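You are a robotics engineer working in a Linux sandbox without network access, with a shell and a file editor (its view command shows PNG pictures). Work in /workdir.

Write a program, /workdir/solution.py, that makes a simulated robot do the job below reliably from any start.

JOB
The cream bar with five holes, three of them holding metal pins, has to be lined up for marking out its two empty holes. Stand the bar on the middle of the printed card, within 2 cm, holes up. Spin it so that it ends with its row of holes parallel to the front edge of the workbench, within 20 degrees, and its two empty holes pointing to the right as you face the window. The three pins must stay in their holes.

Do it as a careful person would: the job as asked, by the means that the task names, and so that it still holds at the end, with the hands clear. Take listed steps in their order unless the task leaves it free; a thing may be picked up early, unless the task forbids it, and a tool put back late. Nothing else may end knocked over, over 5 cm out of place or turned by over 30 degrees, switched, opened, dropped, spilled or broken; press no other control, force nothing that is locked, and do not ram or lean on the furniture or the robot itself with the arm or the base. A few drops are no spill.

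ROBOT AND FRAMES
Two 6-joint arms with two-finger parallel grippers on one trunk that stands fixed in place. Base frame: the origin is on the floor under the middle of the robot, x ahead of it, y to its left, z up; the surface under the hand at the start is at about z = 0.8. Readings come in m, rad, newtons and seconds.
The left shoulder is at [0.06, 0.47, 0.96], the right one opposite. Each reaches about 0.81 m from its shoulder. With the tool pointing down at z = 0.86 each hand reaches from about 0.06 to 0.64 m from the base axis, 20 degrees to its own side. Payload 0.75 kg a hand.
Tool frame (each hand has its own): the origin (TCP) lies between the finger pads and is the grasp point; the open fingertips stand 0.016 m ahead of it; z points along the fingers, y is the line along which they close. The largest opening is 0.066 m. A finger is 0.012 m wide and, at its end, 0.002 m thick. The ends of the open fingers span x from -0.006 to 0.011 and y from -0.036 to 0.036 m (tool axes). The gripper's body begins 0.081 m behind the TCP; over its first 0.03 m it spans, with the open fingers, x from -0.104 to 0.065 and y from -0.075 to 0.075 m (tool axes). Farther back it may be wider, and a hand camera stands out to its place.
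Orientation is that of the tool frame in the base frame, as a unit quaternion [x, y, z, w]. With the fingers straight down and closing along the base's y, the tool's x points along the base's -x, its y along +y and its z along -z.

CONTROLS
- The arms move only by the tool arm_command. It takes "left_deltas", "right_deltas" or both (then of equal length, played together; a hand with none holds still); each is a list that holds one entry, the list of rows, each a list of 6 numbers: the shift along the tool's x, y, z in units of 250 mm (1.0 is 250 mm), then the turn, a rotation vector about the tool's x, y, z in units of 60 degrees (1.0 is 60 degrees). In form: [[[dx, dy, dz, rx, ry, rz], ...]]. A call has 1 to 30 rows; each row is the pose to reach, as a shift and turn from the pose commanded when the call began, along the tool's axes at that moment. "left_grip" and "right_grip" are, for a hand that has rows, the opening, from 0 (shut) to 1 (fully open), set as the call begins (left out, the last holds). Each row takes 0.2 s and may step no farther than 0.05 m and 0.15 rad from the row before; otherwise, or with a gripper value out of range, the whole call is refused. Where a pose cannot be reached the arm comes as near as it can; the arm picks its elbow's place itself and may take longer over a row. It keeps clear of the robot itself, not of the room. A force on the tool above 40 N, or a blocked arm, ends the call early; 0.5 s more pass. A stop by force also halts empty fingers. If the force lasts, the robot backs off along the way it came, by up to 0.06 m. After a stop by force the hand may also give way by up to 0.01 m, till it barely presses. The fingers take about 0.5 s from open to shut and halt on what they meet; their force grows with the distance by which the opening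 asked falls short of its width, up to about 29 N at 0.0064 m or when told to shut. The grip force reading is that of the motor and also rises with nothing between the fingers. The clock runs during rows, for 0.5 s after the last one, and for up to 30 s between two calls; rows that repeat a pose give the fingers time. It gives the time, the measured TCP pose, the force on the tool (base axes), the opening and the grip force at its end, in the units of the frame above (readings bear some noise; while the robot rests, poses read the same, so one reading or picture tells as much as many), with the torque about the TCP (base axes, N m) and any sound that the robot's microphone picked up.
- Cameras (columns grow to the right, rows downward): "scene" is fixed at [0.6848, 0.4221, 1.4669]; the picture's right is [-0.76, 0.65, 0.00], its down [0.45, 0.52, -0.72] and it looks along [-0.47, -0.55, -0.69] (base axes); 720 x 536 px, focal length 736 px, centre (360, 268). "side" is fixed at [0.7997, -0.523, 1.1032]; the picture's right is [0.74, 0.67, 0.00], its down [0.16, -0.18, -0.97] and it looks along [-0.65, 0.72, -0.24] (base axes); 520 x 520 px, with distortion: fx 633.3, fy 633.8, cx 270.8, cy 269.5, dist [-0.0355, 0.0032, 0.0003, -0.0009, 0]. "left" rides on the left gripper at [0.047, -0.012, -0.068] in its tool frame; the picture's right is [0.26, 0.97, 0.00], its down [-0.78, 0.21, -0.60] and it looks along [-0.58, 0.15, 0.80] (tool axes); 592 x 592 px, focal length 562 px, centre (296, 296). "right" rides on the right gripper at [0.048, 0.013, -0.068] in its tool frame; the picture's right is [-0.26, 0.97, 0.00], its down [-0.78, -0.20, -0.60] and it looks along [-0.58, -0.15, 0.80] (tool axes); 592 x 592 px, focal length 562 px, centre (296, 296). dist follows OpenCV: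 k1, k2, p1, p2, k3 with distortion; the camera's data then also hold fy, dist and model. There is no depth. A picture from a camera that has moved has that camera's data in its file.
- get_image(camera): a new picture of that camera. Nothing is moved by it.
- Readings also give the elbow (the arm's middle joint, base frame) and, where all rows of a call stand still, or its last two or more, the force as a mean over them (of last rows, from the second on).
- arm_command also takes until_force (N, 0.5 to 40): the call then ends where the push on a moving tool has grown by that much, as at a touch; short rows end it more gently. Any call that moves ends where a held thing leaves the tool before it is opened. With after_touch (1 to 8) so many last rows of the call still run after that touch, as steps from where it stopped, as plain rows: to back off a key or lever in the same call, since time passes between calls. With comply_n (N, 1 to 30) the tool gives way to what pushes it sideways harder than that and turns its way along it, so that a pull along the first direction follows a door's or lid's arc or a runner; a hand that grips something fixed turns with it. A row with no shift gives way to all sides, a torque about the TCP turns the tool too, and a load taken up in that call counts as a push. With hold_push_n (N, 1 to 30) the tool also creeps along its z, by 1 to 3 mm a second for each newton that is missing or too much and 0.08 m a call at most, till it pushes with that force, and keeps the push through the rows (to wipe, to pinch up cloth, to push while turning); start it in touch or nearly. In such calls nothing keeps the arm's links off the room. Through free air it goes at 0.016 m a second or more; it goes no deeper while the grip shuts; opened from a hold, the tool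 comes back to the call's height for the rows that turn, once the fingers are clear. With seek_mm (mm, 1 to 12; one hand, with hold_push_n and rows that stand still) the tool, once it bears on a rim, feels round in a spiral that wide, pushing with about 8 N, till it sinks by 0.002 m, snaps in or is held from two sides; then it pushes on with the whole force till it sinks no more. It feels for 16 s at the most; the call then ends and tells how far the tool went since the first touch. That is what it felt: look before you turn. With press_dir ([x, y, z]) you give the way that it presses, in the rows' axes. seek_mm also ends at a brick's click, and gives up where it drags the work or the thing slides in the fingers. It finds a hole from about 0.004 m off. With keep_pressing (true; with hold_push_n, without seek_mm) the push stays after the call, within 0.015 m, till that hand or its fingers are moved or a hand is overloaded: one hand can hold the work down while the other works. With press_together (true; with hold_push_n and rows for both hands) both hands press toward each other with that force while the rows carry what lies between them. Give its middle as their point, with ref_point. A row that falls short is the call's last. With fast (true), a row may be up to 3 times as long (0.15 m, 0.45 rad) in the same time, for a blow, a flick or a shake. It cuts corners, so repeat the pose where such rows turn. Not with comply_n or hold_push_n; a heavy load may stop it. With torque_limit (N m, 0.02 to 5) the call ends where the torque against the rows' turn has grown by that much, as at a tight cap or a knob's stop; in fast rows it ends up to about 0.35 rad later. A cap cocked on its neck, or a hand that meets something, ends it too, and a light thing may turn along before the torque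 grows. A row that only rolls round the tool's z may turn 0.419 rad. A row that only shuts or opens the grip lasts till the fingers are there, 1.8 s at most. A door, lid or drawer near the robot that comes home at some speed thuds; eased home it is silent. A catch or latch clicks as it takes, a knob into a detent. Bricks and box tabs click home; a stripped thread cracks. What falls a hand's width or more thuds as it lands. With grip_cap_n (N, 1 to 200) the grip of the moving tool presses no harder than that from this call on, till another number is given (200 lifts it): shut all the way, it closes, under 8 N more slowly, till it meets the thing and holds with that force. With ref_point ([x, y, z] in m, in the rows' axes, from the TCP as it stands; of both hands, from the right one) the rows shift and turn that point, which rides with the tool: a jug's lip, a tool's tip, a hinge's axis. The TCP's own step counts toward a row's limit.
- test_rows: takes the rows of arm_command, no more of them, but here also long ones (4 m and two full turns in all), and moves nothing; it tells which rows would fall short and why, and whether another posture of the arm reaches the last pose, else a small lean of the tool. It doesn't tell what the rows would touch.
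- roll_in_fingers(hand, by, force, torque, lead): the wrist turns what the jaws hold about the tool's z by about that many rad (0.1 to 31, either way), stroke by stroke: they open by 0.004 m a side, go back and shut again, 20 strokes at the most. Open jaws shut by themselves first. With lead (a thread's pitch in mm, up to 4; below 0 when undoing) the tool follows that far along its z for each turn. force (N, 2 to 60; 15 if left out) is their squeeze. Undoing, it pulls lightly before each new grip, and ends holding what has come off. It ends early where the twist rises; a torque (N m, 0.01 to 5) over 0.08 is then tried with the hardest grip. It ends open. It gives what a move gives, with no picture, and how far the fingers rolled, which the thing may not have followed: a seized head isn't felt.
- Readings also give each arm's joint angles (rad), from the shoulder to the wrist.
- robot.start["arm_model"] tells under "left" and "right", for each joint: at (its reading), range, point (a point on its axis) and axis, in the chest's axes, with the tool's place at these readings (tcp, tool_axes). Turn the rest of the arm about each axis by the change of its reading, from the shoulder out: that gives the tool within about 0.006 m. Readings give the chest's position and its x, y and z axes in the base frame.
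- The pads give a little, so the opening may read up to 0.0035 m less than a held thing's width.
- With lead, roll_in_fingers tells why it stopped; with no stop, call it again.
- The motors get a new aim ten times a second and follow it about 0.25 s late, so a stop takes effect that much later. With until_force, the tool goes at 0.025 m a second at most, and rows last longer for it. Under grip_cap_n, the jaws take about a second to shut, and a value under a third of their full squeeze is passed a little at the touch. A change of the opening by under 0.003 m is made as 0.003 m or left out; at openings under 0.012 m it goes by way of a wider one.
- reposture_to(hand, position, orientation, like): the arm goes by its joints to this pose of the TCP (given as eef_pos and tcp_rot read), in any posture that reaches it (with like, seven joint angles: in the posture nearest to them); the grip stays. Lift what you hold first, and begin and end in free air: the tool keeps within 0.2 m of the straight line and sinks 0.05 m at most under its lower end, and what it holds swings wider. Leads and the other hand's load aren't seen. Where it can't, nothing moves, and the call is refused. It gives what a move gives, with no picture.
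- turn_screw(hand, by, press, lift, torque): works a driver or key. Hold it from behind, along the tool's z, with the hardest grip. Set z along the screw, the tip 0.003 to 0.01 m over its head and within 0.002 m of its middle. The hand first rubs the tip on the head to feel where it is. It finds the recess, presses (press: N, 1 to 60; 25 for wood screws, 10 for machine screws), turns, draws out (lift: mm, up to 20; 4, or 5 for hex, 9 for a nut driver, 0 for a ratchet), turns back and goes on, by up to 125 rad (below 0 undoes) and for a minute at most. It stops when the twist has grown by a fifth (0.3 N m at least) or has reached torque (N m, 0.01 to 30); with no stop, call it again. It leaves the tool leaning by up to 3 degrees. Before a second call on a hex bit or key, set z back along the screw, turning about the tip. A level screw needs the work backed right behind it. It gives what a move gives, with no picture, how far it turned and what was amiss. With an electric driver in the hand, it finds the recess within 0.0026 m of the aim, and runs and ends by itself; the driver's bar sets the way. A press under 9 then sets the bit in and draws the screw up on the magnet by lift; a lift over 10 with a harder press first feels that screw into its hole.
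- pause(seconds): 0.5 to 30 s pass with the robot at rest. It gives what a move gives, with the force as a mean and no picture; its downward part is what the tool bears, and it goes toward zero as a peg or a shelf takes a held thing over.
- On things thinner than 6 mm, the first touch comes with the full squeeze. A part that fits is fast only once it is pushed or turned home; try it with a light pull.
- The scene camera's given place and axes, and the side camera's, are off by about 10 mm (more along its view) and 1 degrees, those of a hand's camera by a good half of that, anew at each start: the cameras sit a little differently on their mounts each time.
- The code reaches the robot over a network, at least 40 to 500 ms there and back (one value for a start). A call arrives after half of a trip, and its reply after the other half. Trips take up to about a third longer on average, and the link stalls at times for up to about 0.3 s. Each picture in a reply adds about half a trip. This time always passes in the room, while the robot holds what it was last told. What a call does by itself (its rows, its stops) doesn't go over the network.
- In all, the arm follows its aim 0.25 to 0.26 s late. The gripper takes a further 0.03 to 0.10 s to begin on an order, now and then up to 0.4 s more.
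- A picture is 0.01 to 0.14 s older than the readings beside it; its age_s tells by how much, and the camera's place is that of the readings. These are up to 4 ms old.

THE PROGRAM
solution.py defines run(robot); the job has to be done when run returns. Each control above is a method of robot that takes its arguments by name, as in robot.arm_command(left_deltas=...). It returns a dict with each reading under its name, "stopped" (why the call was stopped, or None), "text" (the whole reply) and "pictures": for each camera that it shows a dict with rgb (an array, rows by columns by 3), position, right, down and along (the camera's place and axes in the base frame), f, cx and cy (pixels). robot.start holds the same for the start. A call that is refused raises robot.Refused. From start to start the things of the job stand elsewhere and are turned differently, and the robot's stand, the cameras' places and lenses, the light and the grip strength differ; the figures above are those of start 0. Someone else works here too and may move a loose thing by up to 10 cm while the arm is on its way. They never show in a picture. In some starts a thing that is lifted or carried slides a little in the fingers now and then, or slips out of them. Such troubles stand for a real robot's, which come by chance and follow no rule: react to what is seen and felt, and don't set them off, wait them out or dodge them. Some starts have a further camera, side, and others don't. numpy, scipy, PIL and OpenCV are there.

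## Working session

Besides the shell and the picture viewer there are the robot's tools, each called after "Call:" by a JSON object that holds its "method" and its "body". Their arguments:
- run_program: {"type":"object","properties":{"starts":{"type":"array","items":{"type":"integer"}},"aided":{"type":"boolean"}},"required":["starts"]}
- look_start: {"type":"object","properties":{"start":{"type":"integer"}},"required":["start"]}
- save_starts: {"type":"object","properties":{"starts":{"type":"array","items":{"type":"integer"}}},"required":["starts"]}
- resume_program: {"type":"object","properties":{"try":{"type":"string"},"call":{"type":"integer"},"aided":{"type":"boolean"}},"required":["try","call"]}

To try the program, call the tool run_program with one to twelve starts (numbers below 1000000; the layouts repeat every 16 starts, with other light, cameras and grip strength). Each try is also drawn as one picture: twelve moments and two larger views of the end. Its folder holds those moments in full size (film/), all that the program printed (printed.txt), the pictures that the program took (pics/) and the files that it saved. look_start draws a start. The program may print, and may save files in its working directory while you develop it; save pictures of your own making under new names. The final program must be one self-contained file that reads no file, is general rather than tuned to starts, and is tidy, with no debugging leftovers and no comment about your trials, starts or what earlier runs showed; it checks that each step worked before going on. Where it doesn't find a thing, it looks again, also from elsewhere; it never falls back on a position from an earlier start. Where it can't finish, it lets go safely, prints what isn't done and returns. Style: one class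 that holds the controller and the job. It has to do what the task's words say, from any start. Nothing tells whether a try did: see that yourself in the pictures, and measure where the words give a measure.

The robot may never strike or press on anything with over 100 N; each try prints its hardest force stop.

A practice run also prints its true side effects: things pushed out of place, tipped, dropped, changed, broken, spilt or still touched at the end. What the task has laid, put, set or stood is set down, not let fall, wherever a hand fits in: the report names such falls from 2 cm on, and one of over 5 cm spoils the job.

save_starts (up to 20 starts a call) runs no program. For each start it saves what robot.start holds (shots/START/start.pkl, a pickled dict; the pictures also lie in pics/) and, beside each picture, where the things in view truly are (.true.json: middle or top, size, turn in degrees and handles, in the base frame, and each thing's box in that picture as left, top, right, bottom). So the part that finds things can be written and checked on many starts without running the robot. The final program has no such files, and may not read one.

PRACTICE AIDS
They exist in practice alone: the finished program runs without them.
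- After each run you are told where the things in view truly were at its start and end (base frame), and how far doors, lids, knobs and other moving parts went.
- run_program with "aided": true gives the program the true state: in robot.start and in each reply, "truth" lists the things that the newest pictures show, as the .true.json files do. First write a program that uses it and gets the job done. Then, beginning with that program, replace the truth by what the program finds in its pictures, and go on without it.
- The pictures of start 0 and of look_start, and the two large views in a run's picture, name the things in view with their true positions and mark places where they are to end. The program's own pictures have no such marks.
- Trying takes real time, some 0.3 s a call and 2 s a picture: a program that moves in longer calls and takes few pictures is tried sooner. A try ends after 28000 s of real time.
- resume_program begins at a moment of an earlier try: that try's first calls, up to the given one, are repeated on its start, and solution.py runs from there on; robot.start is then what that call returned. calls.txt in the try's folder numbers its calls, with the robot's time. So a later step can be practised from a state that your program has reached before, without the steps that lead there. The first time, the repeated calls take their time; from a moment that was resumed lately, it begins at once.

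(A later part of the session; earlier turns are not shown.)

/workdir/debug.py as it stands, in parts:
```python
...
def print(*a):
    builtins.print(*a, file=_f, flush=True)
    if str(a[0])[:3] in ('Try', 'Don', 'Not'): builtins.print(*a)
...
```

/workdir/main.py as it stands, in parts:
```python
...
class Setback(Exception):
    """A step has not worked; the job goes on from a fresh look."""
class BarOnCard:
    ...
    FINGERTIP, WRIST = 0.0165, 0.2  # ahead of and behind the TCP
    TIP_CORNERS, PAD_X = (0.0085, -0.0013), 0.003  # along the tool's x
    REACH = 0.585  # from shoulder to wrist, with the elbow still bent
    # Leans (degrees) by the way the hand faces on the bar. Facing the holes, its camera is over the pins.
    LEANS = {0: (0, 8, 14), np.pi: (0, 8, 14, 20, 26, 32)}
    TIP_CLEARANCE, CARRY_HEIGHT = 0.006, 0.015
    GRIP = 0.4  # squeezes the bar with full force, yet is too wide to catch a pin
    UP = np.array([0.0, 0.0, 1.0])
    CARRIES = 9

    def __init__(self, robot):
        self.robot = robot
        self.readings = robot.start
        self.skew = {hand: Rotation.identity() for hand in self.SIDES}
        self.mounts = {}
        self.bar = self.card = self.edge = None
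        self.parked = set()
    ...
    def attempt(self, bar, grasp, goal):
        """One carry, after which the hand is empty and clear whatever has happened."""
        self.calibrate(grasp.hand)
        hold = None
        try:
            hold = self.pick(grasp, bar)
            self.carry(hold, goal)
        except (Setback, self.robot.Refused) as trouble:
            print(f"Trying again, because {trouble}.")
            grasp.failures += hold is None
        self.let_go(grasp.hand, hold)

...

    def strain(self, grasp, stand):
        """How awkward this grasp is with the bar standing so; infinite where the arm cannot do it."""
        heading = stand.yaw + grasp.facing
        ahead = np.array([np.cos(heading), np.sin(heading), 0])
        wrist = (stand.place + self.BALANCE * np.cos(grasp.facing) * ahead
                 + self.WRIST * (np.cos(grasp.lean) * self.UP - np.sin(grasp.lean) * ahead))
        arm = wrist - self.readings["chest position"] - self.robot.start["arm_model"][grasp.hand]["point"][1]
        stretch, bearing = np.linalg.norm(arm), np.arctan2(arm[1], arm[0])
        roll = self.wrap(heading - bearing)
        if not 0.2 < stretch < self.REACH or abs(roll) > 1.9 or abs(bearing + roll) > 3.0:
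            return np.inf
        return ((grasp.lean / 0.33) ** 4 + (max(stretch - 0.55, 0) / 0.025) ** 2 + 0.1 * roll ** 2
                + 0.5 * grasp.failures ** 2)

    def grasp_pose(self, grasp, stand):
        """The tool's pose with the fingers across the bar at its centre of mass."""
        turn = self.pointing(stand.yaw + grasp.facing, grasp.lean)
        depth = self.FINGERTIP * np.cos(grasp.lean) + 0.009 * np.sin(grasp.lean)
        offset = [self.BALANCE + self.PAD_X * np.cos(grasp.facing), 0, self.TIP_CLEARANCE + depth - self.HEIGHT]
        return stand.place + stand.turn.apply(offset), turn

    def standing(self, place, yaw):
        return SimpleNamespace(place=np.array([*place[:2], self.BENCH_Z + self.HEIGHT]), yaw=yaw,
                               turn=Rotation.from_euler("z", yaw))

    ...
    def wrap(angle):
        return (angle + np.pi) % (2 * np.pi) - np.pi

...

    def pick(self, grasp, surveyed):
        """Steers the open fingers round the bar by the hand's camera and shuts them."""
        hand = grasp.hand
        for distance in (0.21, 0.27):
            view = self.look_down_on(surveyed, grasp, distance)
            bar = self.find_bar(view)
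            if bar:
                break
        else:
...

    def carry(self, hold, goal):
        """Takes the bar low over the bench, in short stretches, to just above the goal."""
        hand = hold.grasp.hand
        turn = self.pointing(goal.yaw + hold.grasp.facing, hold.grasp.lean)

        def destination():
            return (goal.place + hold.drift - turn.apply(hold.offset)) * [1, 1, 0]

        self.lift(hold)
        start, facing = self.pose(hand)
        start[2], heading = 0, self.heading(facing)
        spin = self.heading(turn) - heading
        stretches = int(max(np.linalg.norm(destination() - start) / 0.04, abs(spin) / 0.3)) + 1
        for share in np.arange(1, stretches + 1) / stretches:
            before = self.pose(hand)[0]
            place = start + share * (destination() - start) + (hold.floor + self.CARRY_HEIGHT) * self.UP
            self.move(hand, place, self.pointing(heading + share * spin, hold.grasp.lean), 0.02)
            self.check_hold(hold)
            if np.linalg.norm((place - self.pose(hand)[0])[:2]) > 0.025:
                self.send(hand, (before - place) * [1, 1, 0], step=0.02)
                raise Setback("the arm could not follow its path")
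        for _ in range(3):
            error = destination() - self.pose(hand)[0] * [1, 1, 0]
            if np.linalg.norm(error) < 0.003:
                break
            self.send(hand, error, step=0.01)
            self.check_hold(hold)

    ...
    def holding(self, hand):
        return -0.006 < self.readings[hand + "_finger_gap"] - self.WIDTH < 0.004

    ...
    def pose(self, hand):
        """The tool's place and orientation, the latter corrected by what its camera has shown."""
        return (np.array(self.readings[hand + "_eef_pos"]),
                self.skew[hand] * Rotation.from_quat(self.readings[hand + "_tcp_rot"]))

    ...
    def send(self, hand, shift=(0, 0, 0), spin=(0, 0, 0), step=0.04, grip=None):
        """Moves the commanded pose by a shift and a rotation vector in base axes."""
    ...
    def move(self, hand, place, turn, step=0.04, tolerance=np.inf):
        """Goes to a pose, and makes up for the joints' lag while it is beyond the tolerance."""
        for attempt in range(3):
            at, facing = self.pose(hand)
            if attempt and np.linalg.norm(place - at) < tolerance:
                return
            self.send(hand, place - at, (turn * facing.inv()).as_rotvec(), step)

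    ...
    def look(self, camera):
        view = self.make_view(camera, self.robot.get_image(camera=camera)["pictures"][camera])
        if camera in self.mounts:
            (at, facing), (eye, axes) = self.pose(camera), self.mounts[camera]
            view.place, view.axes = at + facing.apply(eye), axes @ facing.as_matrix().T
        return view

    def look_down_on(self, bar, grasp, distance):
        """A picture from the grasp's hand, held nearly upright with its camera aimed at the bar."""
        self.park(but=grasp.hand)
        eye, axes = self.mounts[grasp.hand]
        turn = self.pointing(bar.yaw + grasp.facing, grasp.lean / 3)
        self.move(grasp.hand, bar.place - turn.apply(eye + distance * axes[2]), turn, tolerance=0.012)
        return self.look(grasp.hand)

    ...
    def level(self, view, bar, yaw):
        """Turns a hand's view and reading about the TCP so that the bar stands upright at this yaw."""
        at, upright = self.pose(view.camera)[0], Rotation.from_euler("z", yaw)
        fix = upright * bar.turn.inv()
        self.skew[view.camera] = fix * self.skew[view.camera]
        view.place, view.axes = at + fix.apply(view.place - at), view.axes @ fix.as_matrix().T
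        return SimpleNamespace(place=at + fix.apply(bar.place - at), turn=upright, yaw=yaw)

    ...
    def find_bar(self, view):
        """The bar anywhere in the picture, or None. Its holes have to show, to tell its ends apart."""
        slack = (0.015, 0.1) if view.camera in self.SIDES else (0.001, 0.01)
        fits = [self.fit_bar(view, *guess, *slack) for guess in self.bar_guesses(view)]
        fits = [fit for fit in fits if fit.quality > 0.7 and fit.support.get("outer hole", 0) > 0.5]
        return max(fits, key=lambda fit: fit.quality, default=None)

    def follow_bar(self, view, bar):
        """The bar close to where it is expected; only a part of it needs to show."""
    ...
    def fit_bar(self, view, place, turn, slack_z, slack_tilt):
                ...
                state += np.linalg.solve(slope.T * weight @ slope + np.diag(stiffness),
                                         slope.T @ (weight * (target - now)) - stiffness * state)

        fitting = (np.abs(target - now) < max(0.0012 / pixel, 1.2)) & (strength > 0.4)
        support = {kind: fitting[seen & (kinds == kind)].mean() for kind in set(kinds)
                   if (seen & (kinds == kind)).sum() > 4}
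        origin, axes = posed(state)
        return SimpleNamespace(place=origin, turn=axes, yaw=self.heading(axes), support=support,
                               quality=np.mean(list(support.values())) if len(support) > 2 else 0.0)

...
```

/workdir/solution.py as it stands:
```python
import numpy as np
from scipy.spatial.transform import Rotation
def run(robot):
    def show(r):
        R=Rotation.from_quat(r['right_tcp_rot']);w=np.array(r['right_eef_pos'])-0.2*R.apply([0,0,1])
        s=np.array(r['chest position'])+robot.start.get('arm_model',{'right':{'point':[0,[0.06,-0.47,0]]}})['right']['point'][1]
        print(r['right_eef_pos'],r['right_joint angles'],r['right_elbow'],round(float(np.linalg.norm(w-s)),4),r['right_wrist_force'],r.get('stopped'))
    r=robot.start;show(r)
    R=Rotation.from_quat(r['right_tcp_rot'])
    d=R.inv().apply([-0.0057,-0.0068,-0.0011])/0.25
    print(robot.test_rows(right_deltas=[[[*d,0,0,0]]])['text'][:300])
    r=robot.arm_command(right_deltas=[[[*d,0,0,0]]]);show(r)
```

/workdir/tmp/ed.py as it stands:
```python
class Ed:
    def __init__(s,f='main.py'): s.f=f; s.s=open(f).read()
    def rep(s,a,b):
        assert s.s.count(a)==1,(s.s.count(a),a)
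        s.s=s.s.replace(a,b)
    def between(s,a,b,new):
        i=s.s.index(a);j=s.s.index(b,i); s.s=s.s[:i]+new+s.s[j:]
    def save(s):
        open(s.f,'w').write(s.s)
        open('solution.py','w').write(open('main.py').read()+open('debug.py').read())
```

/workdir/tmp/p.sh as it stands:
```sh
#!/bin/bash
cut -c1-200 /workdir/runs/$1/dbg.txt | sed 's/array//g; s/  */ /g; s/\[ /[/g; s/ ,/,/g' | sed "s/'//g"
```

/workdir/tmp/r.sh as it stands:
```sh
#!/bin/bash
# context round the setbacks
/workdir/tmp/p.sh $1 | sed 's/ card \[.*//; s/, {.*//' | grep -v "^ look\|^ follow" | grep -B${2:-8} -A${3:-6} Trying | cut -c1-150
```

```bash
cd /workdir && sed -n 265,490p main.py
```

```text
                self.check_hold(hold)
                return
            self.send(hand, (missing + 0.003) * self.UP, step=0.008)
        raise Setback("the bar did not lift")

    def check_hold(self, hold):
        """Feels that the bar is still held, and sees where it now lies between the fingers."""
        hand = hold.grasp.hand
        if not self.holding(hand):
            raise Setback("the bar slipped out of the fingers")
        at, facing = self.pose(hand)
        expected = SimpleNamespace(place=at + facing.apply(hold.offset),
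                                   turn=facing * self.pointing(hold.grasp.facing, hold.grasp.lean).inv())
        bar = self.follow_bar(self.look(hand), expected)
        sunk = expected.place[2] - bar.place[2]
        hold.offset = facing.inv().apply(bar.place - at) * [1, 0, 1]
        hold.floor += sunk
        hold.slid += sunk
        if hold.slid > 0.007:
            raise Setback("the bar slid too far down the fingers")

    def set_down(self, hold):
        """Lowers the held bar until the hand no longer follows its command, then eases off."""
        hand, stalled = hold.grasp.hand, 0.0
        start = self.pose(hand)[0]
        self.send(hand, -np.clip(start[2] - hold.floor, 0.005, 0.02) * self.UP, step=0.007)
        for _ in range(16):
            if not self.holding(hand):
                return
            before = self.pose(hand)[0]
            hovering = before[2] > hold.floor + 0.004 and not stalled
            self.send(hand, (start - before) * [1, 1, 0] * hovering - 0.007 * self.UP, step=0.007)
            height = self.pose(hand)[0][2]
            stalled = stalled + 0.007 if before[2] - height < 0.002 else 0.0
            pressing = stalled > 0.01 or stalled and self.readings[hand + "_wrist_force"][2] > 8
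            if stalled > 0.02 or pressing and height < hold.floor + 0.006:
                break
        self.send(hand, (stalled + 0.004) * self.UP, step=0.01)

    def let_go(self, hand, hold):
        """Sets down what the hand holds, opens it and draws it up clear of the pins."""
        if hold and self.holding(hand):
            with suppress(Setback):
                self.set_down(hold)
        for _ in range(3):
            if self.readings[hand + "_finger_gap"] < 0.06:
                with suppress(Setback):
                    self.send(hand, grip=1)
        at, facing = self.pose(hand)
        missing = self.BENCH_Z + 0.13 - at[2]
        if missing > 0:
            self.move(hand, at - missing * facing.apply([0, 0, 1]), facing, 0.015, tolerance=0.02)

    def holding(self, hand):
        return -0.006 < self.readings[hand + "_finger_gap"] - self.WIDTH < 0.004

    # ------------------------------------------------------------------ moving the arms

    def pose(self, hand):
        """The tool's place and orientation, the latter corrected by what its camera has shown."""
        return (np.array(self.readings[hand + "_eef_pos"]),
                self.skew[hand] * Rotation.from_quat(self.readings[hand + "_tcp_rot"]))

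    @staticmethod
    def heading(turn):
        x, y, _ = turn.apply([0, 1, 0])
        return np.arctan2(-x, y)

    def send(self, hand, shift=(0, 0, 0), spin=(0, 0, 0), step=0.04, grip=None):
        """Moves the commanded pose by a shift and a rotation vector in base axes."""
        to_tool = Rotation.from_quat(self.readings[hand + "_tcp_rot"]).inv()
        whole = np.r_[to_tool.apply(shift) / 0.25, to_tool.apply(spin) / np.radians(60)]
        count = min(int(max(np.linalg.norm(shift) / step, np.linalg.norm(spin) / 0.12)) + 1, 30)
        order = {hand + "_deltas": [np.outer(np.arange(1, count + 1) / count, whole).tolist()]}
        if grip is not None:
            order[hand + "_grip"] = grip
        self.parked.discard(hand)
        self.readings = self.robot.arm_command(**order)
        if self.readings["stopped"]:
            raise Setback(f"the arm was stopped ({self.readings['stopped']})")

    def move(self, hand, place, turn, step=0.04, tolerance=np.inf):
        """Goes to a pose, and makes up for the joints' lag while it is beyond the tolerance."""
        for attempt in range(3):
            at, facing = self.pose(hand)
            if attempt and np.linalg.norm(place - at) < tolerance:
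                return
            self.send(hand, place - at, (turn * facing.inv()).as_rotvec(), step)

    def park(self, but=None):
        """Takes the hands aside, out of the cameras' and each other's way."""
        for hand, side in self.SIDES.items():
            if hand != but and hand not in self.parked:
                self.skew[hand] = Rotation.identity()
                self.move(hand, [0.3, 0.45 * side, 1.03], self.pointing(0), tolerance=0.04)
                self.parked.add(hand)

    # ------------------------------------------------------------------ cameras

    def look(self, camera):
        view = self.make_view(camera, self.robot.get_image(camera=camera)["pictures"][camera])
        if camera in self.mounts:
            (at, facing), (eye, axes) = self.pose(camera), self.mounts[camera]
            view.place, view.axes = at + facing.apply(eye), axes @ facing.as_matrix().T
        return view

    def look_down_on(self, bar, grasp, distance):
        """A picture from the grasp's hand, held nearly upright with its camera aimed at the bar."""
        self.park(but=grasp.hand)
        eye, axes = self.mounts[grasp.hand]
        turn = self.pointing(bar.yaw + grasp.facing, grasp.lean / 3)
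        self.move(grasp.hand, bar.place - turn.apply(eye + distance * axes[2]), turn, tolerance=0.012)
        return self.look(grasp.hand)

    @staticmethod
    def make_view(camera, picture):
        rgb = np.asarray(picture["rgb"], np.float32)
        yellow = rgb[..., :2].mean(2)
        return SimpleNamespace(
            camera=camera, place=np.array(picture["position"], float),
            axes=Rotation.from_matrix([picture["right"], picture["down"], picture["along"]]).as_matrix(),
            focal=np.array([picture["f"], picture.get("fy", picture["f"])]),
            centre=np.array([picture["cx"], picture["cy"]]) - 0.5, dist=picture.get("dist"),
            value=rgb.max(2), light=np.log(yellow + 10), gold=np.log((yellow + 15) / (rgb[..., 2] + 15)))

    def calibrate(self, hand):
        """Finds how the hand's camera sits on its mount, from where it shows the fingertips."""
        if hand in self.mounts:
            return
        self.park()
        mount = self.find_mount(self.make_view(hand, self.robot.start["pictures"][hand]), self.robot.start)
        for x, y in ((0.3, 0.4), (0.26, 0.25), (0.34, 0.3)):
            if not mount:
                self.move(hand, [x, y * self.SIDES[hand], 0.98], self.pointing(0))
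                self.send(hand, grip=0.75)
                mount = self.find_mount(self.look(hand), self.readings)
                self.send(hand, grip=1)
        if not mount:
            raise Setback(f"the {hand} camera does not show the fingertips clearly")
        self.mounts[hand] = mount

    def find_mount(self, view, readings):
        """The camera's place and axes in the tool frame, or None."""
        facing = Rotation.from_quat(readings[view.camera + "_tcp_rot"])
        eye = facing.inv().apply(view.place - readings[view.camera + "_eef_pos"])
        axes = view.axes @ facing.as_matrix()
        rows = view.value.shape[0]
        value = cv2.GaussianBlur(view.value, (0, 0), 1)[:2 * rows // 3]
        dark = (value < 0.5 * np.percentile(value, 80)).astype(np.uint8)
        labels = cv2.connectedComponents(cv2.morphologyEx(dark, cv2.MORPH_OPEN, np.ones((3, 3))))[1]
        half_gap, fingers = readings[view.camera + "_finger_gap"] / 2 + 0.0004, []
        for side, border in ((-1, labels[rows // 3:, 0]), (1, labels[rows // 3:, -1])):
            if not border.any():
                return None
            pixels = np.argwhere(labels == np.bincount(border[border > 0]).argmax())[:, ::-1]
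            rays = np.c_[(pixels - view.centre) / view.focal, np.ones(len(pixels))] @ axes
            corners = np.array([[x, side * half_gap, self.FINGERTIP] for x in self.TIP_CORNERS])
            fingers.append((rays, corners, np.array([[1, 0.5, 0, -0.1], [-0.6 * side, -side, -side, -side]])))

        def extents(rays, directions):
            return (rays[:, :2] / rays[:, 2:] @ directions).max(0) * view.focal[0]

        def errors(place):
            return np.concatenate([extents(corners - place, directions) - extents(rays, directions)
                                   for rays, corners, directions in fingers])

        fit = least_squares(errors, eye, x_scale=0.001)
        if np.abs(fit.fun).max() > 4 or np.abs(fit.x - eye).max() > 0.025:
            return None
        return fit.x, axes

    def level(self, view, bar, yaw):
        """Turns a hand's view and reading about the TCP so that the bar stands upright at this yaw."""
        at, upright = self.pose(view.camera)[0], Rotation.from_euler("z", yaw)
        fix = upright * bar.turn.inv()
        self.skew[view.camera] = fix * self.skew[view.camera]
        view.place, view.axes = at + fix.apply(view.place - at), view.axes @ fix.as_matrix().T
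        return SimpleNamespace(place=at + fix.apply(bar.place - at), turn=upright, yaw=yaw)

    @staticmethod
    def project(view, points):
        local = (points - view.place) @ view.axes.T
        xy = np.clip(local[..., :2] / np.maximum(local[..., 2:], 1e-6), -1.5, 1.5)
        if view.dist is not None:
            r2 = (xy ** 2).sum(-1, keepdims=True)
            xy = xy * (1 + view.dist[0] * r2 + view.dist[1] * r2 ** 2)
        return xy * view.focal + view.centre

    @staticmethod
    def sample(image, pixels):
        pixels = pixels.astype(np.float32)
        return cv2.remap(image, pixels[..., 0], pixels[..., 1], cv2.INTER_LINEAR,
                         borderMode=cv2.BORDER_REPLICATE)

    @staticmethod
    def inside(view, pixels):
        return ((pixels > 1) & (pixels < np.array(view.light.shape[::-1]) - 2)).all(-1)

    def flatten(self, view, image, z):
        """The image laid flat on the level plane at z: its values, which are in view, and their places."""
        x, y = np.meshgrid(np.arange(0.1, 0.72, self.CELL), np.arange(-0.5, 0.5, self.CELL), indexing="ij")
        places = np.stack([x, y, np.full_like(x, z)], -1)
        depth = (view.place[2] - z) / max(-view.axes[2, 2], 0.3)
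        soft = cv2.GaussianBlur(image, (0, 0), max(0.3, 0.35 * self.CELL * view.focal[0] / depth))
        pixels = self.project(view, places)
        return self.sample(soft, pixels), self.inside(view, pixels), places

    # ------------------------------------------------------------------ seeing the bar

    def find_bar(self, view):
        """The bar anywhere in the picture, or None. Its holes have to show, to tell its ends apart."""
        slack = (0.015, 0.1) if view.camera in self.SIDES else (0.001, 0.01)
        fits = [self.fit_bar(view, *guess, *slack) for guess in self.bar_guesses(view)]
        fits = [fit for fit in fits if fit.quality > 0.7 and fit.support.get("outer hole", 0) > 0.5]
        return max(fits, key=lambda fit: fit.quality, default=None)

    def follow_bar(self, view, bar):
        """The bar close to where it is expected; only a part of it needs to show."""
        best = None
        for shift in np.vstack([np.zeros(3), -0.008 * np.eye(3)[::-1], 0.008 * np.eye(3)[:2]]):
            fit = self.fit_bar(view, bar.place + bar.turn.apply(shift), bar.turn, 0.005, 0.02)
            if not best or fit.quality > best.quality:
                best = fit
            if best.quality > 0.85:
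                break
        if best.quality < 0.6 or (best.turn * bar.turn.inv()).magnitude() > 0.2:
```

```bash
cd /workdir && cp main.py tmp/main_v15.py && cat > tmp/e16.py <<'EOF'
import sys; sys.path.insert(0,'tmp')
from ed import Ed
e=Ed()
e.rep("CARRIES = 9","CARRIES = 15")
e.rep("""            hold = self.pick(grasp, bar)
            self.carry(hold, goal)
""","""            seen = self.approach(grasp, bar)
            grasp = self.best_lean(grasp, seen, self.shifted(goal, seen.place - bar.place))
            hold = self.pick(grasp, seen)
            self.carry(hold, self.shifted(goal, hold.origin - bar.place))
""")
e.rep('''        """One carry, after which the hand is empty and clear whatever has happened."""
''','''        """One carry, after which the hand is empty and clear whatever has happened.

        The arm and the survey disagree a little on where the bar stands; the goal is shifted likewise.
        """
''')
e.rep('''    def strain(self, grasp, stand):''','''    def best_lean(self, planned, bar, goal):
        """The least awkward of the grasps that differ from the planned one only in their lean."""
        alike = [grasp for grasp in self.grasps if (grasp.hand, grasp.facing) == (planned.hand, planned.facing)]
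        return min([planned, *alike], key=lambda grasp: self.strain(grasp, bar) + self.strain(grasp, goal))

    def strain(self, grasp, stand):''')
e.rep("(max(stretch - 0.55, 0) / 0.025) ** 2","(max(stretch - 0.55, 0) / 0.018) ** 2")
e.rep('''    @staticmethod
    def pointing(''','''    def shifted(self, stand, shift):
        return self.standing(stand.place + shift, stand.yaw)

    @staticmethod
    def pointing(''')
e.rep('''    def grasp_pose(self, grasp, stand):
        """The tool's pose with the fingers across the bar at its centre of mass."""
''','''    def grasp_pose(self, grasp, stand, back):
        """The tool's pose with the fingers across the bar at its centre of mass, or so far back from it."""
''')
e.rep("        return stand.place + stand.turn.apply(offset), turn\n","        return stand.place + stand.turn.apply(offset) - turn.apply([0, 0, back]), turn\n")
e.between("    def pick(self, grasp, surveyed):","    def carry(self",'''    def approach(self, grasp, surveyed):
        """Brings the hand over the bar, and returns the bar as the hand's camera finds it."""
        for distance in (0.21, 0.27):
            view = self.look_down_on(surveyed, grasp, distance)
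            bar = self.find_bar(view)
            if bar:
                break
        else:
            raise Setback("the hand's camera did not find the bar")
        turned = abs(self.wrap(bar.yaw - surveyed.yaw))
        bar = self.level(view, bar, surveyed.yaw)
        if turned > 0.25 or np.linalg.norm((bar.place - surveyed.place)[:2]) > 0.045:
            raise Setback("the bar is not where it was seen")
        return bar

    def pick(self, grasp, bar):
        """Steers the open fingers round the bar by the hand's camera and shuts them."""
        hand = grasp.hand
        for back, step, low, high in ((0.036, 0.02, [-0.006, -0.003, -0.008], [0.006, 0.003, 0.008]),
                                      (0, 0.01, [-0.008, -0.005, -0.005], [0.008, 0.005, 0.002])):
            for _ in range(7):
                self.move(hand, *self.grasp_pose(grasp, bar, back), step)
                view = self.look(hand)
                bar = self.level(view, self.follow_bar(view, bar), bar.yaw)
                (place, turn), (at, facing) = self.grasp_pose(grasp, bar, back), self.pose(hand)
                error = bar.turn.inv().apply(at - place)
                if (low < error).all() and (error < high).all() and (turn * facing.inv()).magnitude() < 0.06:
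                    break
            else:
                raise Setback("the fingers did not line up with the bar")

        self.send(hand, grip=self.GRIP)
        if not self.holding(hand):
            raise Setback("the fingers did not close on the bar")
        at, facing = self.pose(hand)
        offset = facing.inv().apply(bar.place - at) * [1, 0, 1]
        return SimpleNamespace(grasp=grasp, origin=bar.place, offset=offset, floor=at[2], slid=0.0)

''')
e.rep("(goal.place + hold.drift - turn.apply(hold.offset))","(goal.place - turn.apply(hold.offset))")
e.rep("""        for shift in np.vstack([np.zeros(3), -0.008 * np.eye(3)[::-1], 0.008 * np.eye(3)[:2]]):
""","""        for shift in np.vstack([np.outer([0, -0.008, -0.016], self.UP), 0.008 * np.eye(3)[:2], -0.008 * np.eye(3)[:2]]):
""")
e.rep("""        fits = [fit for fit in fits if fit.quality > 0.7 and fit.support.get("outer hole", 0) > 0.5]
""","""        fits = [fit for fit in fits
                if fit.quality > 0.7 and len(fit.support) > 2 and fit.support.get("outer hole", 0) > 0.5]
""")
e.rep("if len(support) > 2 else 0.0)","if len(support) > 1 else 0.0)")
e.save()
EOF
python tmp/e16.py && python -c "import solution"
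```

```text
(no output)
```

Call:
{"method": "run_program", "body": {"starts": [103,19,106,107,108,109,110,111,112,113,114,115], "aided": true}}

```text
start 103: the program ran to its end; ended at 88 s after 77 calls; force stops 0; side effects: none; picture: runs/016_start103/film.png
truly, at the start (base frame, m): pin rack middle [0.45, 0.15, 0.811], turned -30.0 degrees; test card middle [0.405, -0.083, 0.8], turned 16.0 degrees; dowel pin middle [0.402, 0.178, 0.831], turned -30.0 degrees; dowel pin middle [0.426, 0.164, 0.831], turned -30.0 degrees; dowel pin middle [0.45, 0.15, 0.831], turned -30.0 degrees
truly, at the end (base frame, m): pin rack middle [0.405, -0.081, 0.811], turned -90.0 degrees; test card middle [0.405, -0.084, 0.8], turned 16.0 degrees; bearing housing middle [0.57, -0.68, 0.812], turned -90.0 degrees; dowel pin middle [0.405, -0.08, 0.831], turned -91.0 degrees
truly, parts that move: vise release button slides from 0 (shut) to 6 (open) mm: -0 at the start, -0 to -0 on the way, -0 at the end
Trying again, because the arm was stopped (stopped in row 2 (left hand): the held thing left the tool; the commanded pose is now the measured one).
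Trying again, because the arm was stopped (stopped in row 3 (right hand): the held thing left the tool; the commanded pose is now the measured one).
Trying again, because the bar slid too far down the fingers.
Done: the bar stands 4 mm off the card's middle, 0 deg askew, with its three pins in.

start 19: the program ran to its end; ended at 130 s after 111 calls; force stops 0; side effects: none; picture: runs/016_start19/film.png
truly, at the start (base frame, m): pin rack middle [0.45, 0.15, 0.811], turned -30.0 degrees; test card middle [0.465, -0.015, 0.8], turned -90.0 degrees; dowel pin middle [0.402, 0.178, 0.831], turned -30.0 degrees; dowel pin middle [0.426, 0.164, 0.831], turned -30.0 degrees; dowel pin middle [0.45, 0.15, 0.831], turned -30.0 degrees
truly, at the end (base frame, m): pin rack middle [0.469, -0.013, 0.811], turned -91.0 degrees; test card middle [0.465, -0.015, 0.8], turned -90.0 degrees; red housing bushing middle [0.57, -0.745, 0.829], slid to 0.0 (shut 0.0, open 0.012)
truly, parts that move: red housing bushing slides from 0 (shut) to 12 (open) mm: 0 at the start, 0 to 0 on the way, 0 at the end
Trying again, because the bar slid too far down the fingers.
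Trying again, because the bar slid too far down the fingers.
Done: the bar stands 4 mm off the card's middle, 0 deg askew, with its three pins in.

start 106: the program ran to its end; ended at 82 s after 71 calls; force stops 0; side effects: none; picture: runs/016_start106/film.png
truly, at the start (base frame, m): pin rack middle [0.5, 0.15, 0.811], turned -30.0 degrees; test card middle [0.411, -0.124, 0.8], turned -63.0 degrees; dowel pin middle [0.452, 0.178, 0.831], turned -30.0 degrees; dowel pin middle [0.476, 0.164, 0.831], turned -30.0 degrees; dowel pin middle [0.5, 0.15, 0.831], turned -30.0 degrees
truly, at the end (base frame, m): pin rack middle [0.415, -0.118, 0.811], turned -90.0 degrees; test card middle [0.411, -0.124, 0.8], turned -63.0 degrees; dowel pin middle [0.415, -0.118, 0.831], turned -90.0 degrees; dowel pin middle [0.415, -0.09, 0.831], turned -90.0 degrees; silver housing bushing middle [0.62, -0.68, 0.829], slid to 0.0 (shut 0.0, open 0.012)
truly, parts that move: vise release button slides from 0 (shut) to 6 (open) mm: -0 at the start, -0 to -0 on the way, -0 at the end; silver housing bushing slides from 0 (shut) to 12 (open) mm: 0 at the start, 0 to 0 on the way, 0 at the end
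Done: the bar stands 7 mm off the card's middle, 1 deg askew, with its three pins in.

start 107: the program ran to its end; ended at 96 s after 78 calls; force stops 0; side effects: none; picture: runs/016_start107/film.png
truly, at the start (base frame, m): pin rack middle [0.45, 0.05, 0.811], turned -30.0 degrees; test card middle [0.35, -0.245, 0.8], turned -79.0 degrees; dowel pin middle [0.402, 0.078, 0.831], turned -30.0 degrees; dowel pin middle [0.426, 0.064, 0.831], turned -30.0 degrees; dowel pin middle [0.45, 0.05, 0.831], turned -30.0 degrees
truly, at the end (base frame, m): pin rack middle [0.348, -0.246, 0.811], turned -89.0 degrees; test card middle [0.35, -0.245, 0.8], turned -79.0 degrees; dowel pin middle [0.348, -0.246, 0.831], turned -89.0 degrees; dowel pin middle [0.347, -0.218, 0.831], turned -89.0 degrees; dowel pin middle [0.347, -0.19, 0.831], turned -89.0 degrees
Done: the bar stands 2 mm off the card's middle, 1 deg askew, with its three pins in.

start 108: the program ran to its end; ended at 36 s after 34 calls; force stops 0; side effects: none; picture: runs/016_start108/film.png
truly, at the start (base frame, m): pin rack middle [0.4, 0.1, 0.811], turned -30.0 degrees; test card middle [0.308, -0.087, 0.8], turned -82.0 degrees; dowel pin middle [0.352, 0.128, 0.831], turned -30.0 degrees; dowel pin middle [0.376, 0.114, 0.831], turned -30.0 degrees; dowel pin middle [0.4, 0.1, 0.831], turned -30.0 degrees
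truly, at the end (base frame, m): pin rack middle [0.312, -0.087, 0.811], turned -90.0 degrees; test card middle [0.308, -0.087, 0.8], turned -82.0 degrees; medium bolt middle [0.643, -0.501, 0.807], turned -76.0 degrees; dowel pin middle [0.312, -0.086, 0.831], turned -90.0 degrees; medium bolt middle [0.652, -0.527, 0.807], turned -8.0 degrees; parts bin middle [0.664, -0.54, 0.838], turned -90.0 degrees; test block middle [0.545, 0.74, 0.834], turned -102.0 degrees; short bolt middle [0.671, -0.53, 0.814], turned -139.0 degrees; short bolt middle [0.675, -0.528, 0.807], turned -123.0 degrees; dowel pin middle [0.312, -0.058, 0.831], turned -90.0 degrees; medium bolt middle [0.683, -0.508, 0.807], turned -112.0 degrees; medium bolt middle [0.682, -0.534, 0.807], turned -124.0 degrees
truly, parts that move: vise release button slides from 0 (shut) to 6 (open) mm: -0 at the start, -0 to -0 on the way, -0 at the end
Done: the bar stands 1 mm off the card's middle, 0 deg askew, with its three pins in.

start 109: the program ran to its end; ended at 80 s after 66 calls; force stops 0; side effects: none; picture: runs/016_start109/film.png
truly, at the start (base frame, m): pin rack middle [0.45, 0.1, 0.811], turned -30.0 degrees; test card middle [0.363, -0.168, 0.8], turned 73.0 degrees; dowel pin middle [0.402, 0.128, 0.831], turned -30.0 degrees; dowel pin middle [0.426, 0.114, 0.831], turned -30.0 degrees; dowel pin middle [0.45, 0.1, 0.831], turned -30.0 degrees
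truly, at the end (base frame, m): pin rack middle [0.368, -0.169, 0.811], turned -90.0 degrees; test card middle [0.363, -0.168, 0.8], turned 73.0 degrees; dowel pin middle [0.368, -0.169, 0.831], turned -90.0 degrees; dowel pin middle [0.369, -0.141, 0.831], turned -90.0 degrees; dowel pin middle [0.369, -0.113, 0.831], turned -90.0 degrees; bearing housing middle [0.57, -0.73, 0.812], turned -90.0 degrees
truly, parts that move: vise release button slides from 0 (shut) to 6 (open) mm: -0 at the start, -0 to -0 on the way, -0 at the end
Done: the bar stands 7 mm off the card's middle, 0 deg askew, with its three pins in.

start 110: the program ran to its end; ended at 46 s after 37 calls; force stops 0; side effects: none; picture: runs/016_start110/film.png
truly, at the start (base frame, m): pin rack middle [0.45, 0.15, 0.811], turned -30.0 degrees; test card middle [0.353, -0.063, 0.8], turned 26.0 degrees; dowel pin middle [0.402, 0.178, 0.831], turned -30.0 degrees; dowel pin middle [0.426, 0.164, 0.831], turned -30.0 degrees; dowel pin middle [0.45, 0.15, 0.831], turned -30.0 degrees
truly, at the end (base frame, m): pin rack middle [0.351, -0.063, 0.811], turned -90.0 degrees; test card middle [0.353, -0.063, 0.8], turned 26.0 degrees; silver housing bushing middle [0.57, -0.68, 0.829], slid to 0.0 (shut 0.0, open 0.012); bearing housing middle [0.57, -0.68, 0.812], turned -90.0 degrees; dowel pin middle [0.351, -0.063, 0.831], turned -90.0 degrees; medium bolt middle [0.693, -0.451, 0.807], turned -76.0 degrees
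truly, parts that move: silver housing bushing slides from 0 (shut) to 12 (open) mm: 0 at the start, 0 to 0 on the way, 0 at the end
Done: the bar stands 2 mm off the card's middle, 0 deg askew, with its three pins in.

start 111: the program ran to its end; ended at 42 s after 36 calls; force stops 0; side effects: none; picture: runs/016_start111/film.png
truly, at the start (base frame, m): pin rack middle [0.45, 0.15, 0.811], turned -30.0 degrees; test card middle [0.337, -0.003, 0.8], turned 53.0 degrees; dowel pin middle [0.402, 0.178, 0.831], turned -30.0 degrees; dowel pin middle [0.426, 0.164, 0.831], turned -30.0 degrees; dowel pin middle [0.45, 0.15, 0.831], turned -30.0 degrees
truly, at the end (base frame, m): pin rack middle [0.334, -0.011, 0.811], turned -91.0 degrees; test card middle [0.337, -0.003, 0.8], turned 53.0 degrees; silver housing bushing middle [0.57, -0.68, 0.829], slid to 0.0 (shut 0.0, open 0.012); bearing housing middle [0.57, -0.68, 0.812], turned -90.0 degrees; red housing bushing middle [0.57, -0.745, 0.829], slid to 0.0 (shut 0.0, open 0.012); medium bolt middle [0.693, -0.451, 0.807], turned -76.0 degrees
truly, parts that move: silver housing bushing slides from 0 (shut) to 12 (open) mm: 0 at the start, 0 to 0 on the way, 0 at the end; red housing bushing slides from 0 (shut) to 12 (open) mm: 0 at the start, 0 to 0 on the way, 0 at the end
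Done: the bar stands 9 mm off the card's middle, 1 deg askew, with its three pins in.

start 112: the program ran to its end; ended at 80 s after 68 calls; force stops 0; side effects: none; picture: runs/016_start112/film.png
truly, at the start (base frame, m): pin rack middle [0.4, 0.1, 0.811], turned -30.0 degrees; test card middle [0.457, -0.08, 0.8], turned 0.0 degrees; dowel pin middle [0.352, 0.128, 0.831], turned -30.0 degrees; dowel pin middle [0.376, 0.114, 0.831], turned -30.0 degrees; dowel pin middle [0.4, 0.1, 0.831], turned -30.0 degrees
truly, at the end (base frame, m): pin rack middle [0.46, -0.073, 0.811], turned -92.0 degrees; test card middle [0.457, -0.08, 0.8], turned 0.0 degrees; medium bolt middle [0.643, -0.501, 0.807], turned -76.0 degrees; bearing housing middle [0.52, -0.73, 0.812], turned -90.0 degrees; medium bolt middle [0.652, -0.527, 0.807], turned -8.0 degrees; test block middle [0.545, 0.74, 0.834], turned -102.0 degrees; parts bin middle [0.664, -0.54, 0.838], turned -90.0 degrees; short bolt middle [0.671, -0.53, 0.814], turned -139.0 degrees; short bolt middle [0.675, -0.528, 0.807], turned -123.0 degrees; medium bolt middle [0.683, -0.508, 0.807], turned -112.0 degrees; medium bolt middle [0.682, -0.534, 0.807], turned -124.0 degrees
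truly, parts that move: vise release button slides from 0 (shut) to 6 (open) mm: -0 at the start, -0 to -0 on the way, -0 at the end
Done: the bar stands 7 mm off the card's middle, 0 deg askew, with its three pins in.

start 113: the program ran to its end; ended at 79 s after 76 calls; force stops 0; side effects: none; picture: runs/016_start113/film.png
truly, at the start (base frame, m): pin rack middle [0.45, 0.1, 0.811], turned -30.0 degrees; test card middle [0.439, -0.053, 0.8], turned -46.0 degrees; dowel pin middle [0.402, 0.128, 0.831], turned -30.0 degrees; dowel pin middle [0.426, 0.114, 0.831], turned -30.0 degrees; dowel pin middle [0.45, 0.1, 0.831], turned -30.0 degrees
truly, at the end (base frame, m): pin rack middle [0.441, -0.052, 0.811], turned -91.0 degrees; test card middle [0.439, -0.053, 0.8], turned -46.0 degrees
Done: the bar stands 2 mm off the card's middle, 0 deg askew, with its three pins in.

start 114: the program ran to its end; ended at 74 s after 67 calls; force stops 0; side effects: none; picture: runs/016_start114/film.png
truly, at the start (base frame, m): pin rack middle [0.4, 0.05, 0.811], turned -30.0 degrees; test card middle [0.311, -0.215, 0.8], turned 19.0 degrees; dowel pin middle [0.352, 0.078, 0.831], turned -30.0 degrees; dowel pin middle [0.376, 0.064, 0.831], turned -30.0 degrees; dowel pin middle [0.4, 0.05, 0.831], turned -30.0 degrees
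truly, at the end (base frame, m): pin rack middle [0.314, -0.213, 0.811], turned -89.0 degrees; test card middle [0.31, -0.215, 0.8], turned 18.0 degrees; dowel pin middle [0.314, -0.213, 0.831], turned -89.0 degrees; dowel pin middle [0.313, -0.185, 0.831], turned -89.0 degrees; dowel pin middle [0.313, -0.157, 0.831], turned -89.0 degrees; test block middle [0.545, 0.69, 0.834], turned -102.0 degrees; medium bolt middle [0.652, -0.576, 0.807], turned -8.0 degrees; parts bin middle [0.664, -0.59, 0.838], turned -90.0 degrees; short bolt middle [0.671, -0.58, 0.814], turned -139.0 degrees
Done: the bar stands 3 mm off the card's middle, 1 deg askew, with its three pins in.

start 115: the program ran to its end; ended at 78 s after 60 calls; force stops 0; side effects: none; picture: runs/016_start115/film.png
truly, at the start (base frame, m): pin rack middle [0.45, 0.15, 0.811], turned -30.0 degrees; test card middle [0.465, -0.015, 0.8], turned -90.0 degrees; dowel pin middle [0.402, 0.178, 0.831], turned -30.0 degrees; dowel pin middle [0.426, 0.164, 0.831], turned -30.0 degrees; dowel pin middle [0.45, 0.15, 0.831], turned -30.0 degrees
truly, at the end (base frame, m): pin rack middle [0.467, -0.012, 0.811], turned -90.0 degrees; test card middle [0.465, -0.015, 0.8], turned -90.0 degrees; silver housing bushing middle [0.57, -0.68, 0.829], slid to 0.0 (shut 0.0, open 0.012); bearing housing middle [0.57, -0.68, 0.812], turned -90.0 degrees
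truly, parts that move: silver housing bushing slides from 0 (shut) to 12 (open) mm: 0 at the start, 0 to 0 on the way, 0 at the end
Done: the bar stands 3 mm off the card's middle, 0 deg askew, with its three pins in.
```

View /workdir/runs/016_start103/film.png

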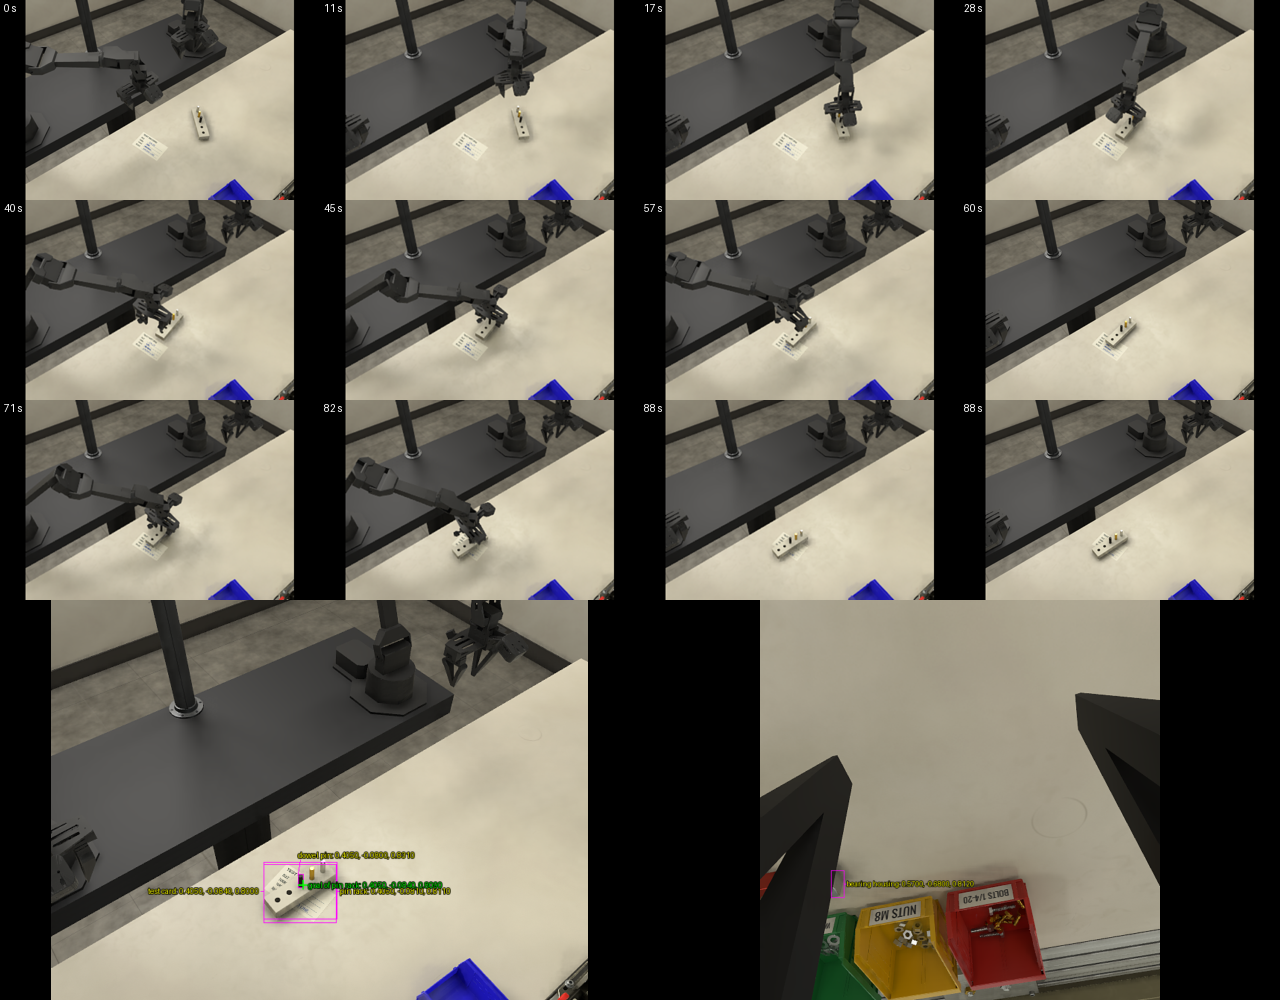

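```bash
cd /workdir && tmp/r.sh 016_start103 8 8; for s in 106 107 108 109 110 111 112 113 114 115; do echo $s; ls runs/016_start$s/pics | grep -c side; done; ls runs/016_start103
```

```text
 innovation [-1.3 0.2 0.2] [0.1 -1.3 0.6]
 22.6 carry l d[-17.7 -31.1 -3.2] -> [422.3 128. 839.3] gap 43.8 G 20.9 Fz -5.3 bar [0.428, 0.124, 0.83] y-41.0 t2
 innovation [-0.2 0.2 -0.1] [0.2 -1.1 0.6]
 23.8 carry l d[-19.2 -32.8 -3.4] -> [404.1 93.9 847.1] gap 43.8 G 21.2 Fz -3.6 bar [0.409, 0.089, 0.838] y-54.0 t3
 innovation [0.1 0.2 0.1] [0.2 -1.2 0.5]
 25.0 carry l d[-18.7 -29.8 -11.3] -> [385.4 63.6 833.4] gap 43.8 G 21.6 Fz -2.2 bar [0.389, 0.058, 0.825] y-66.0 t2
 innovation [0. 0.1 0.2] [0.2 -1.5 0.3]
 26.9 carry l d[-17.7 -30.6 2.2] -> [369.7 33.9 839.4] gap 26.0 G 0.0 Fz 1.4 bar [0.378, 0.041, 0.811] y-73.0 t0
Trying again, because the arm was stopped (stopped in row 2 (left hand): the held thing left the tool; the commanded pose is now the measured one).
 28.3 let_go l d[0 0 0] -> [369.6 34. 839.2] gap 66.0 G 0.1 Fz 0.3 bar [0.378, 0.041, 0.811] y-73.0 t0
 30.2 let_go l d[0.2 0.3 90.8] -> [367.9 34.3 912.3] gap 66.0 G 0.0 Fz -8.6 bar [0.378, 0.041, 0.811] y-73.0 t0
 33.2 park l d[-67.9 415.7 117.7] -> [299.3 451. 1031.7] gap 66.0 G 0.1 Fz 4.4 bar [0.378, 0.041, 0.811] y-73.0 t0
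 find (([388.2, 26.1, 821.9]), ([0., -0., -73.2]), 0.97
 card OK [414. -96. 799.9] yaw 15 score 11.30 q 0.89 vis 1.00 known True
PLAN right 3.1 14 [414. -96. 822.] -90
 mount [51.8 14.2 -77.5]
 40.4 look_down_on r d[94.6 400.3 -120.6] -> [393.1 -57.7 901.7] gap 66.0 G 0.1 Fz -3.2 bar [0.378, 0.041, 0.811] y-73.0 t0
--
 47.7 lift r d[0. 0. 18.] -> [374.4 43.5 826. ] gap 43.6 G 20.5 Fz -4.3 bar [0.375, 0.036, 0.812] y-73.0 t1
 48.9 lift r d[0. 0. 17.1] -> [373. 41.5 832.8] gap 43.6 G 21.4 Fz -8.6 bar [0.374, 0.034, 0.818] y-73.0 t2
 49.9 lift r d[0. 0. 10.3] -> [372.6 40.9 837.7] gap 43.6 G 21.0 Fz -9.9 bar [0.374, 0.033, 0.824] y-73.0 t2
 50.8 lift r d[-0. -0. -8.] -> [373.7 41.9 838.5] gap 43.6 G 20.9 Fz -5.3 bar [0.375, 0.034, 0.824] y-73.0 t2
 innovation [0.5 -0.2 0. ] [-0.2 0.2 0.1]
 52.1 carry r d[11.2 -38.2 1.6] -> [384.9 4.1 832.1] gap 43.6 G 20.9 Fz -6.2 bar [0.385, -0.004, 0.812] y-78.0 t1
 innovation [0.2 -0.2 -6.1] [0.2 0.3 0.2]
 54.0 carry r d[11.3 -38.4 14.1] -> [395.6 -33.9 853.3] gap 26.0 G 0.0 Fz -0.2 bar [0.386, -0.01, 0.811] y-78.0 t0
Trying again, because the arm was stopped (stopped in row 3 (right hand): the held thing left the tool; the commanded pose is now the measured one).
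 54.9 let_go r d[0 0 0] -> [395.6 -33.9 853.3] gap 66.0 G 0.0 Fz 0.0 bar [0.386, -0.01, 0.811] y-78.0 t0
 56.7 let_go r d[1.4 -19.6 74.1] -> [393.5 -54.2 910.6] gap 66.0 G 0.1 Fz -9.1 bar [0.386, -0.01, 0.811] y-78.0 t0
 60.1 park r d[-93.5 -395.8 119.4] -> [301.9 -451.6 1035.4] gap 66.0 G 0.1 Fz 1.4 bar [0.386, -0.01, 0.811] y-78.0 t0
 find (([395.7, -24.4, 821.9]), ([0., -0.1, -78.7]), 0.98
 card OK [414. -96. 799.9] yaw 15 score 7.49 q 0.86 vis 0.62 known True
PLAN right 3.1 8 [414. -96. 822.] -90
 66.4 look_down_on r d[90.8 351.6 -125.8] -> [392.3 -104.7 909.7] gap 66.0 G 0.0 Fz -2.8 bar [0.386, -0.01, 0.811] y-78.0 t0
 find (([386.4, -18.4, 819.9]), ([-2.2, -0.4, -79.2]), 0.99
--
 76.7 lift r d[0. 0. 18.] -> [384.5 -9.6 825.1] gap 43.8 G 20.6 Fz -11.4 bar [0.384, -0.014, 0.816] y-78.0 t1
 77.7 lift r d[0. 0. 13.4] -> [384. -10. 839.7] gap 43.8 G 21.0 Fz -11.3 bar [0.383, -0.015, 0.831] y-78.0 t1
 78.4 lift r d[-0. -0. -8.] -> [385.7 -8.1 841. ] gap 43.8 G 21.2 Fz -5.3 bar [0.385, -0.013, 0.832] y-78.0 t1
 innovation [-0.4 -0.3 0.4] [0. 0. 0.3]
 79.6 carry r d[10.9 -34.7 -5.9] -> [397.4 -41.7 831.4] gap 43.8 G 20.8 Fz -6.8 bar [0.396, -0.046, 0.823] y-84.0 t0
 innovation [0. -0.2 0. ] [-0. 0. 0.3]
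 80.7 carry r d[10.2 -35.7 3.7] -> [407.1 -74.4 837.8] gap 44.8 G 0.1 Fz -4.5 bar [0.405, -0.081, 0.811] y-90.0 t0
 innovation [0.8 -0.6 -18.8] [0. -0.2 0.3]
Trying again, because the bar slid too far down the fingers.
 81.9 set_down r d[-0. -0. -5.] -> [408.1 -73.7 841. ] gap 26.0 G 0.2 Fz 1.0 bar [0.405, -0.081, 0.811] y-90.0 t0
 83.3 let_go r d[0 0 0] -> [408. -73.7 840.9] gap 66.0 G 0.0 Fz 2.0 bar [0.405, -0.081, 0.811] y-90.0 t0
 85.0 let_go r d[-0.3 -13.8 88. ] -> [403.8 -88.5 914.7] gap 66.0 G 0.0 Fz -9.8 bar [0.405, -0.081, 0.811] y-90.0 t0
 88.2 park r d[-103.8 -361.5 115.3] -> [301.3 -448.8 1036.8] gap 66.0 G 0.1 Fz 4.2 bar [0.405, -0.081, 0.811] y-90.0 t0
 find (([413.7, -94.1, 821.9]), ([-0., -0.1, -90.1]), 0.91
 card OK [412. -98. 799.9] yaw 15 score 2.96 q 0.76 vis 0.29 known True
Done: the bar stands 4 mm off the cards middle, 0 deg askew, with its three pins in.
106
2
107
2
108
2
109
2
110
2
111
2
112
2
113
2
114
2
115
2
calls.txt
dbg.txt
film
film.png
log.pkl
pics
printed.txt
solution.py
```

```bash
cd /workdir && cat > tmp/fault1.py <<'EOF'


class Fault(Dbg):
    """First survey is falsified, as if the bar or the card had been moved after it."""
    def __init__(s, r):
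        super().__init__(r); s.n = 0
        s.rng = np.random.default_rng(int(np.asarray(r.start['pictures']['scene']['rgb']).sum()) % 100000)
    def survey(s):
        card, view = super().survey()
        s.n += 1
        if s.n == 1:
            a, d = s.rng.uniform(0, 6.28), s.rng.uniform(0.02, 0.1)
            shift = np.array([d * np.cos(a), d * np.sin(a), 0])
            which = s.rng.choice(['bar', 'card'])
            thing = s.bar if which == 'bar' else card
            if (thing.place + shift)[0] < 0.3: shift[0] *= -1
            thing.place = thing.place + shift
            dy = s.rng.uniform(-0.3, 0.3)
            thing.yaw += dy
            if which == 'bar': thing.turn = Rotation.from_euler('z', thing.yaw)
            print('Trying FAULT', which, shift * 1000, round(np.degrees(dy)))
        return card, view


def run(robot):
    j = Fault(robot)
    try: j.run()
    finally: pickle.dump(j.log, open('log.pkl', 'wb'))
EOF
cat main.py debug.py tmp/fault1.py > solution.py; python -c "import solution"
```

```text
(no output)
```

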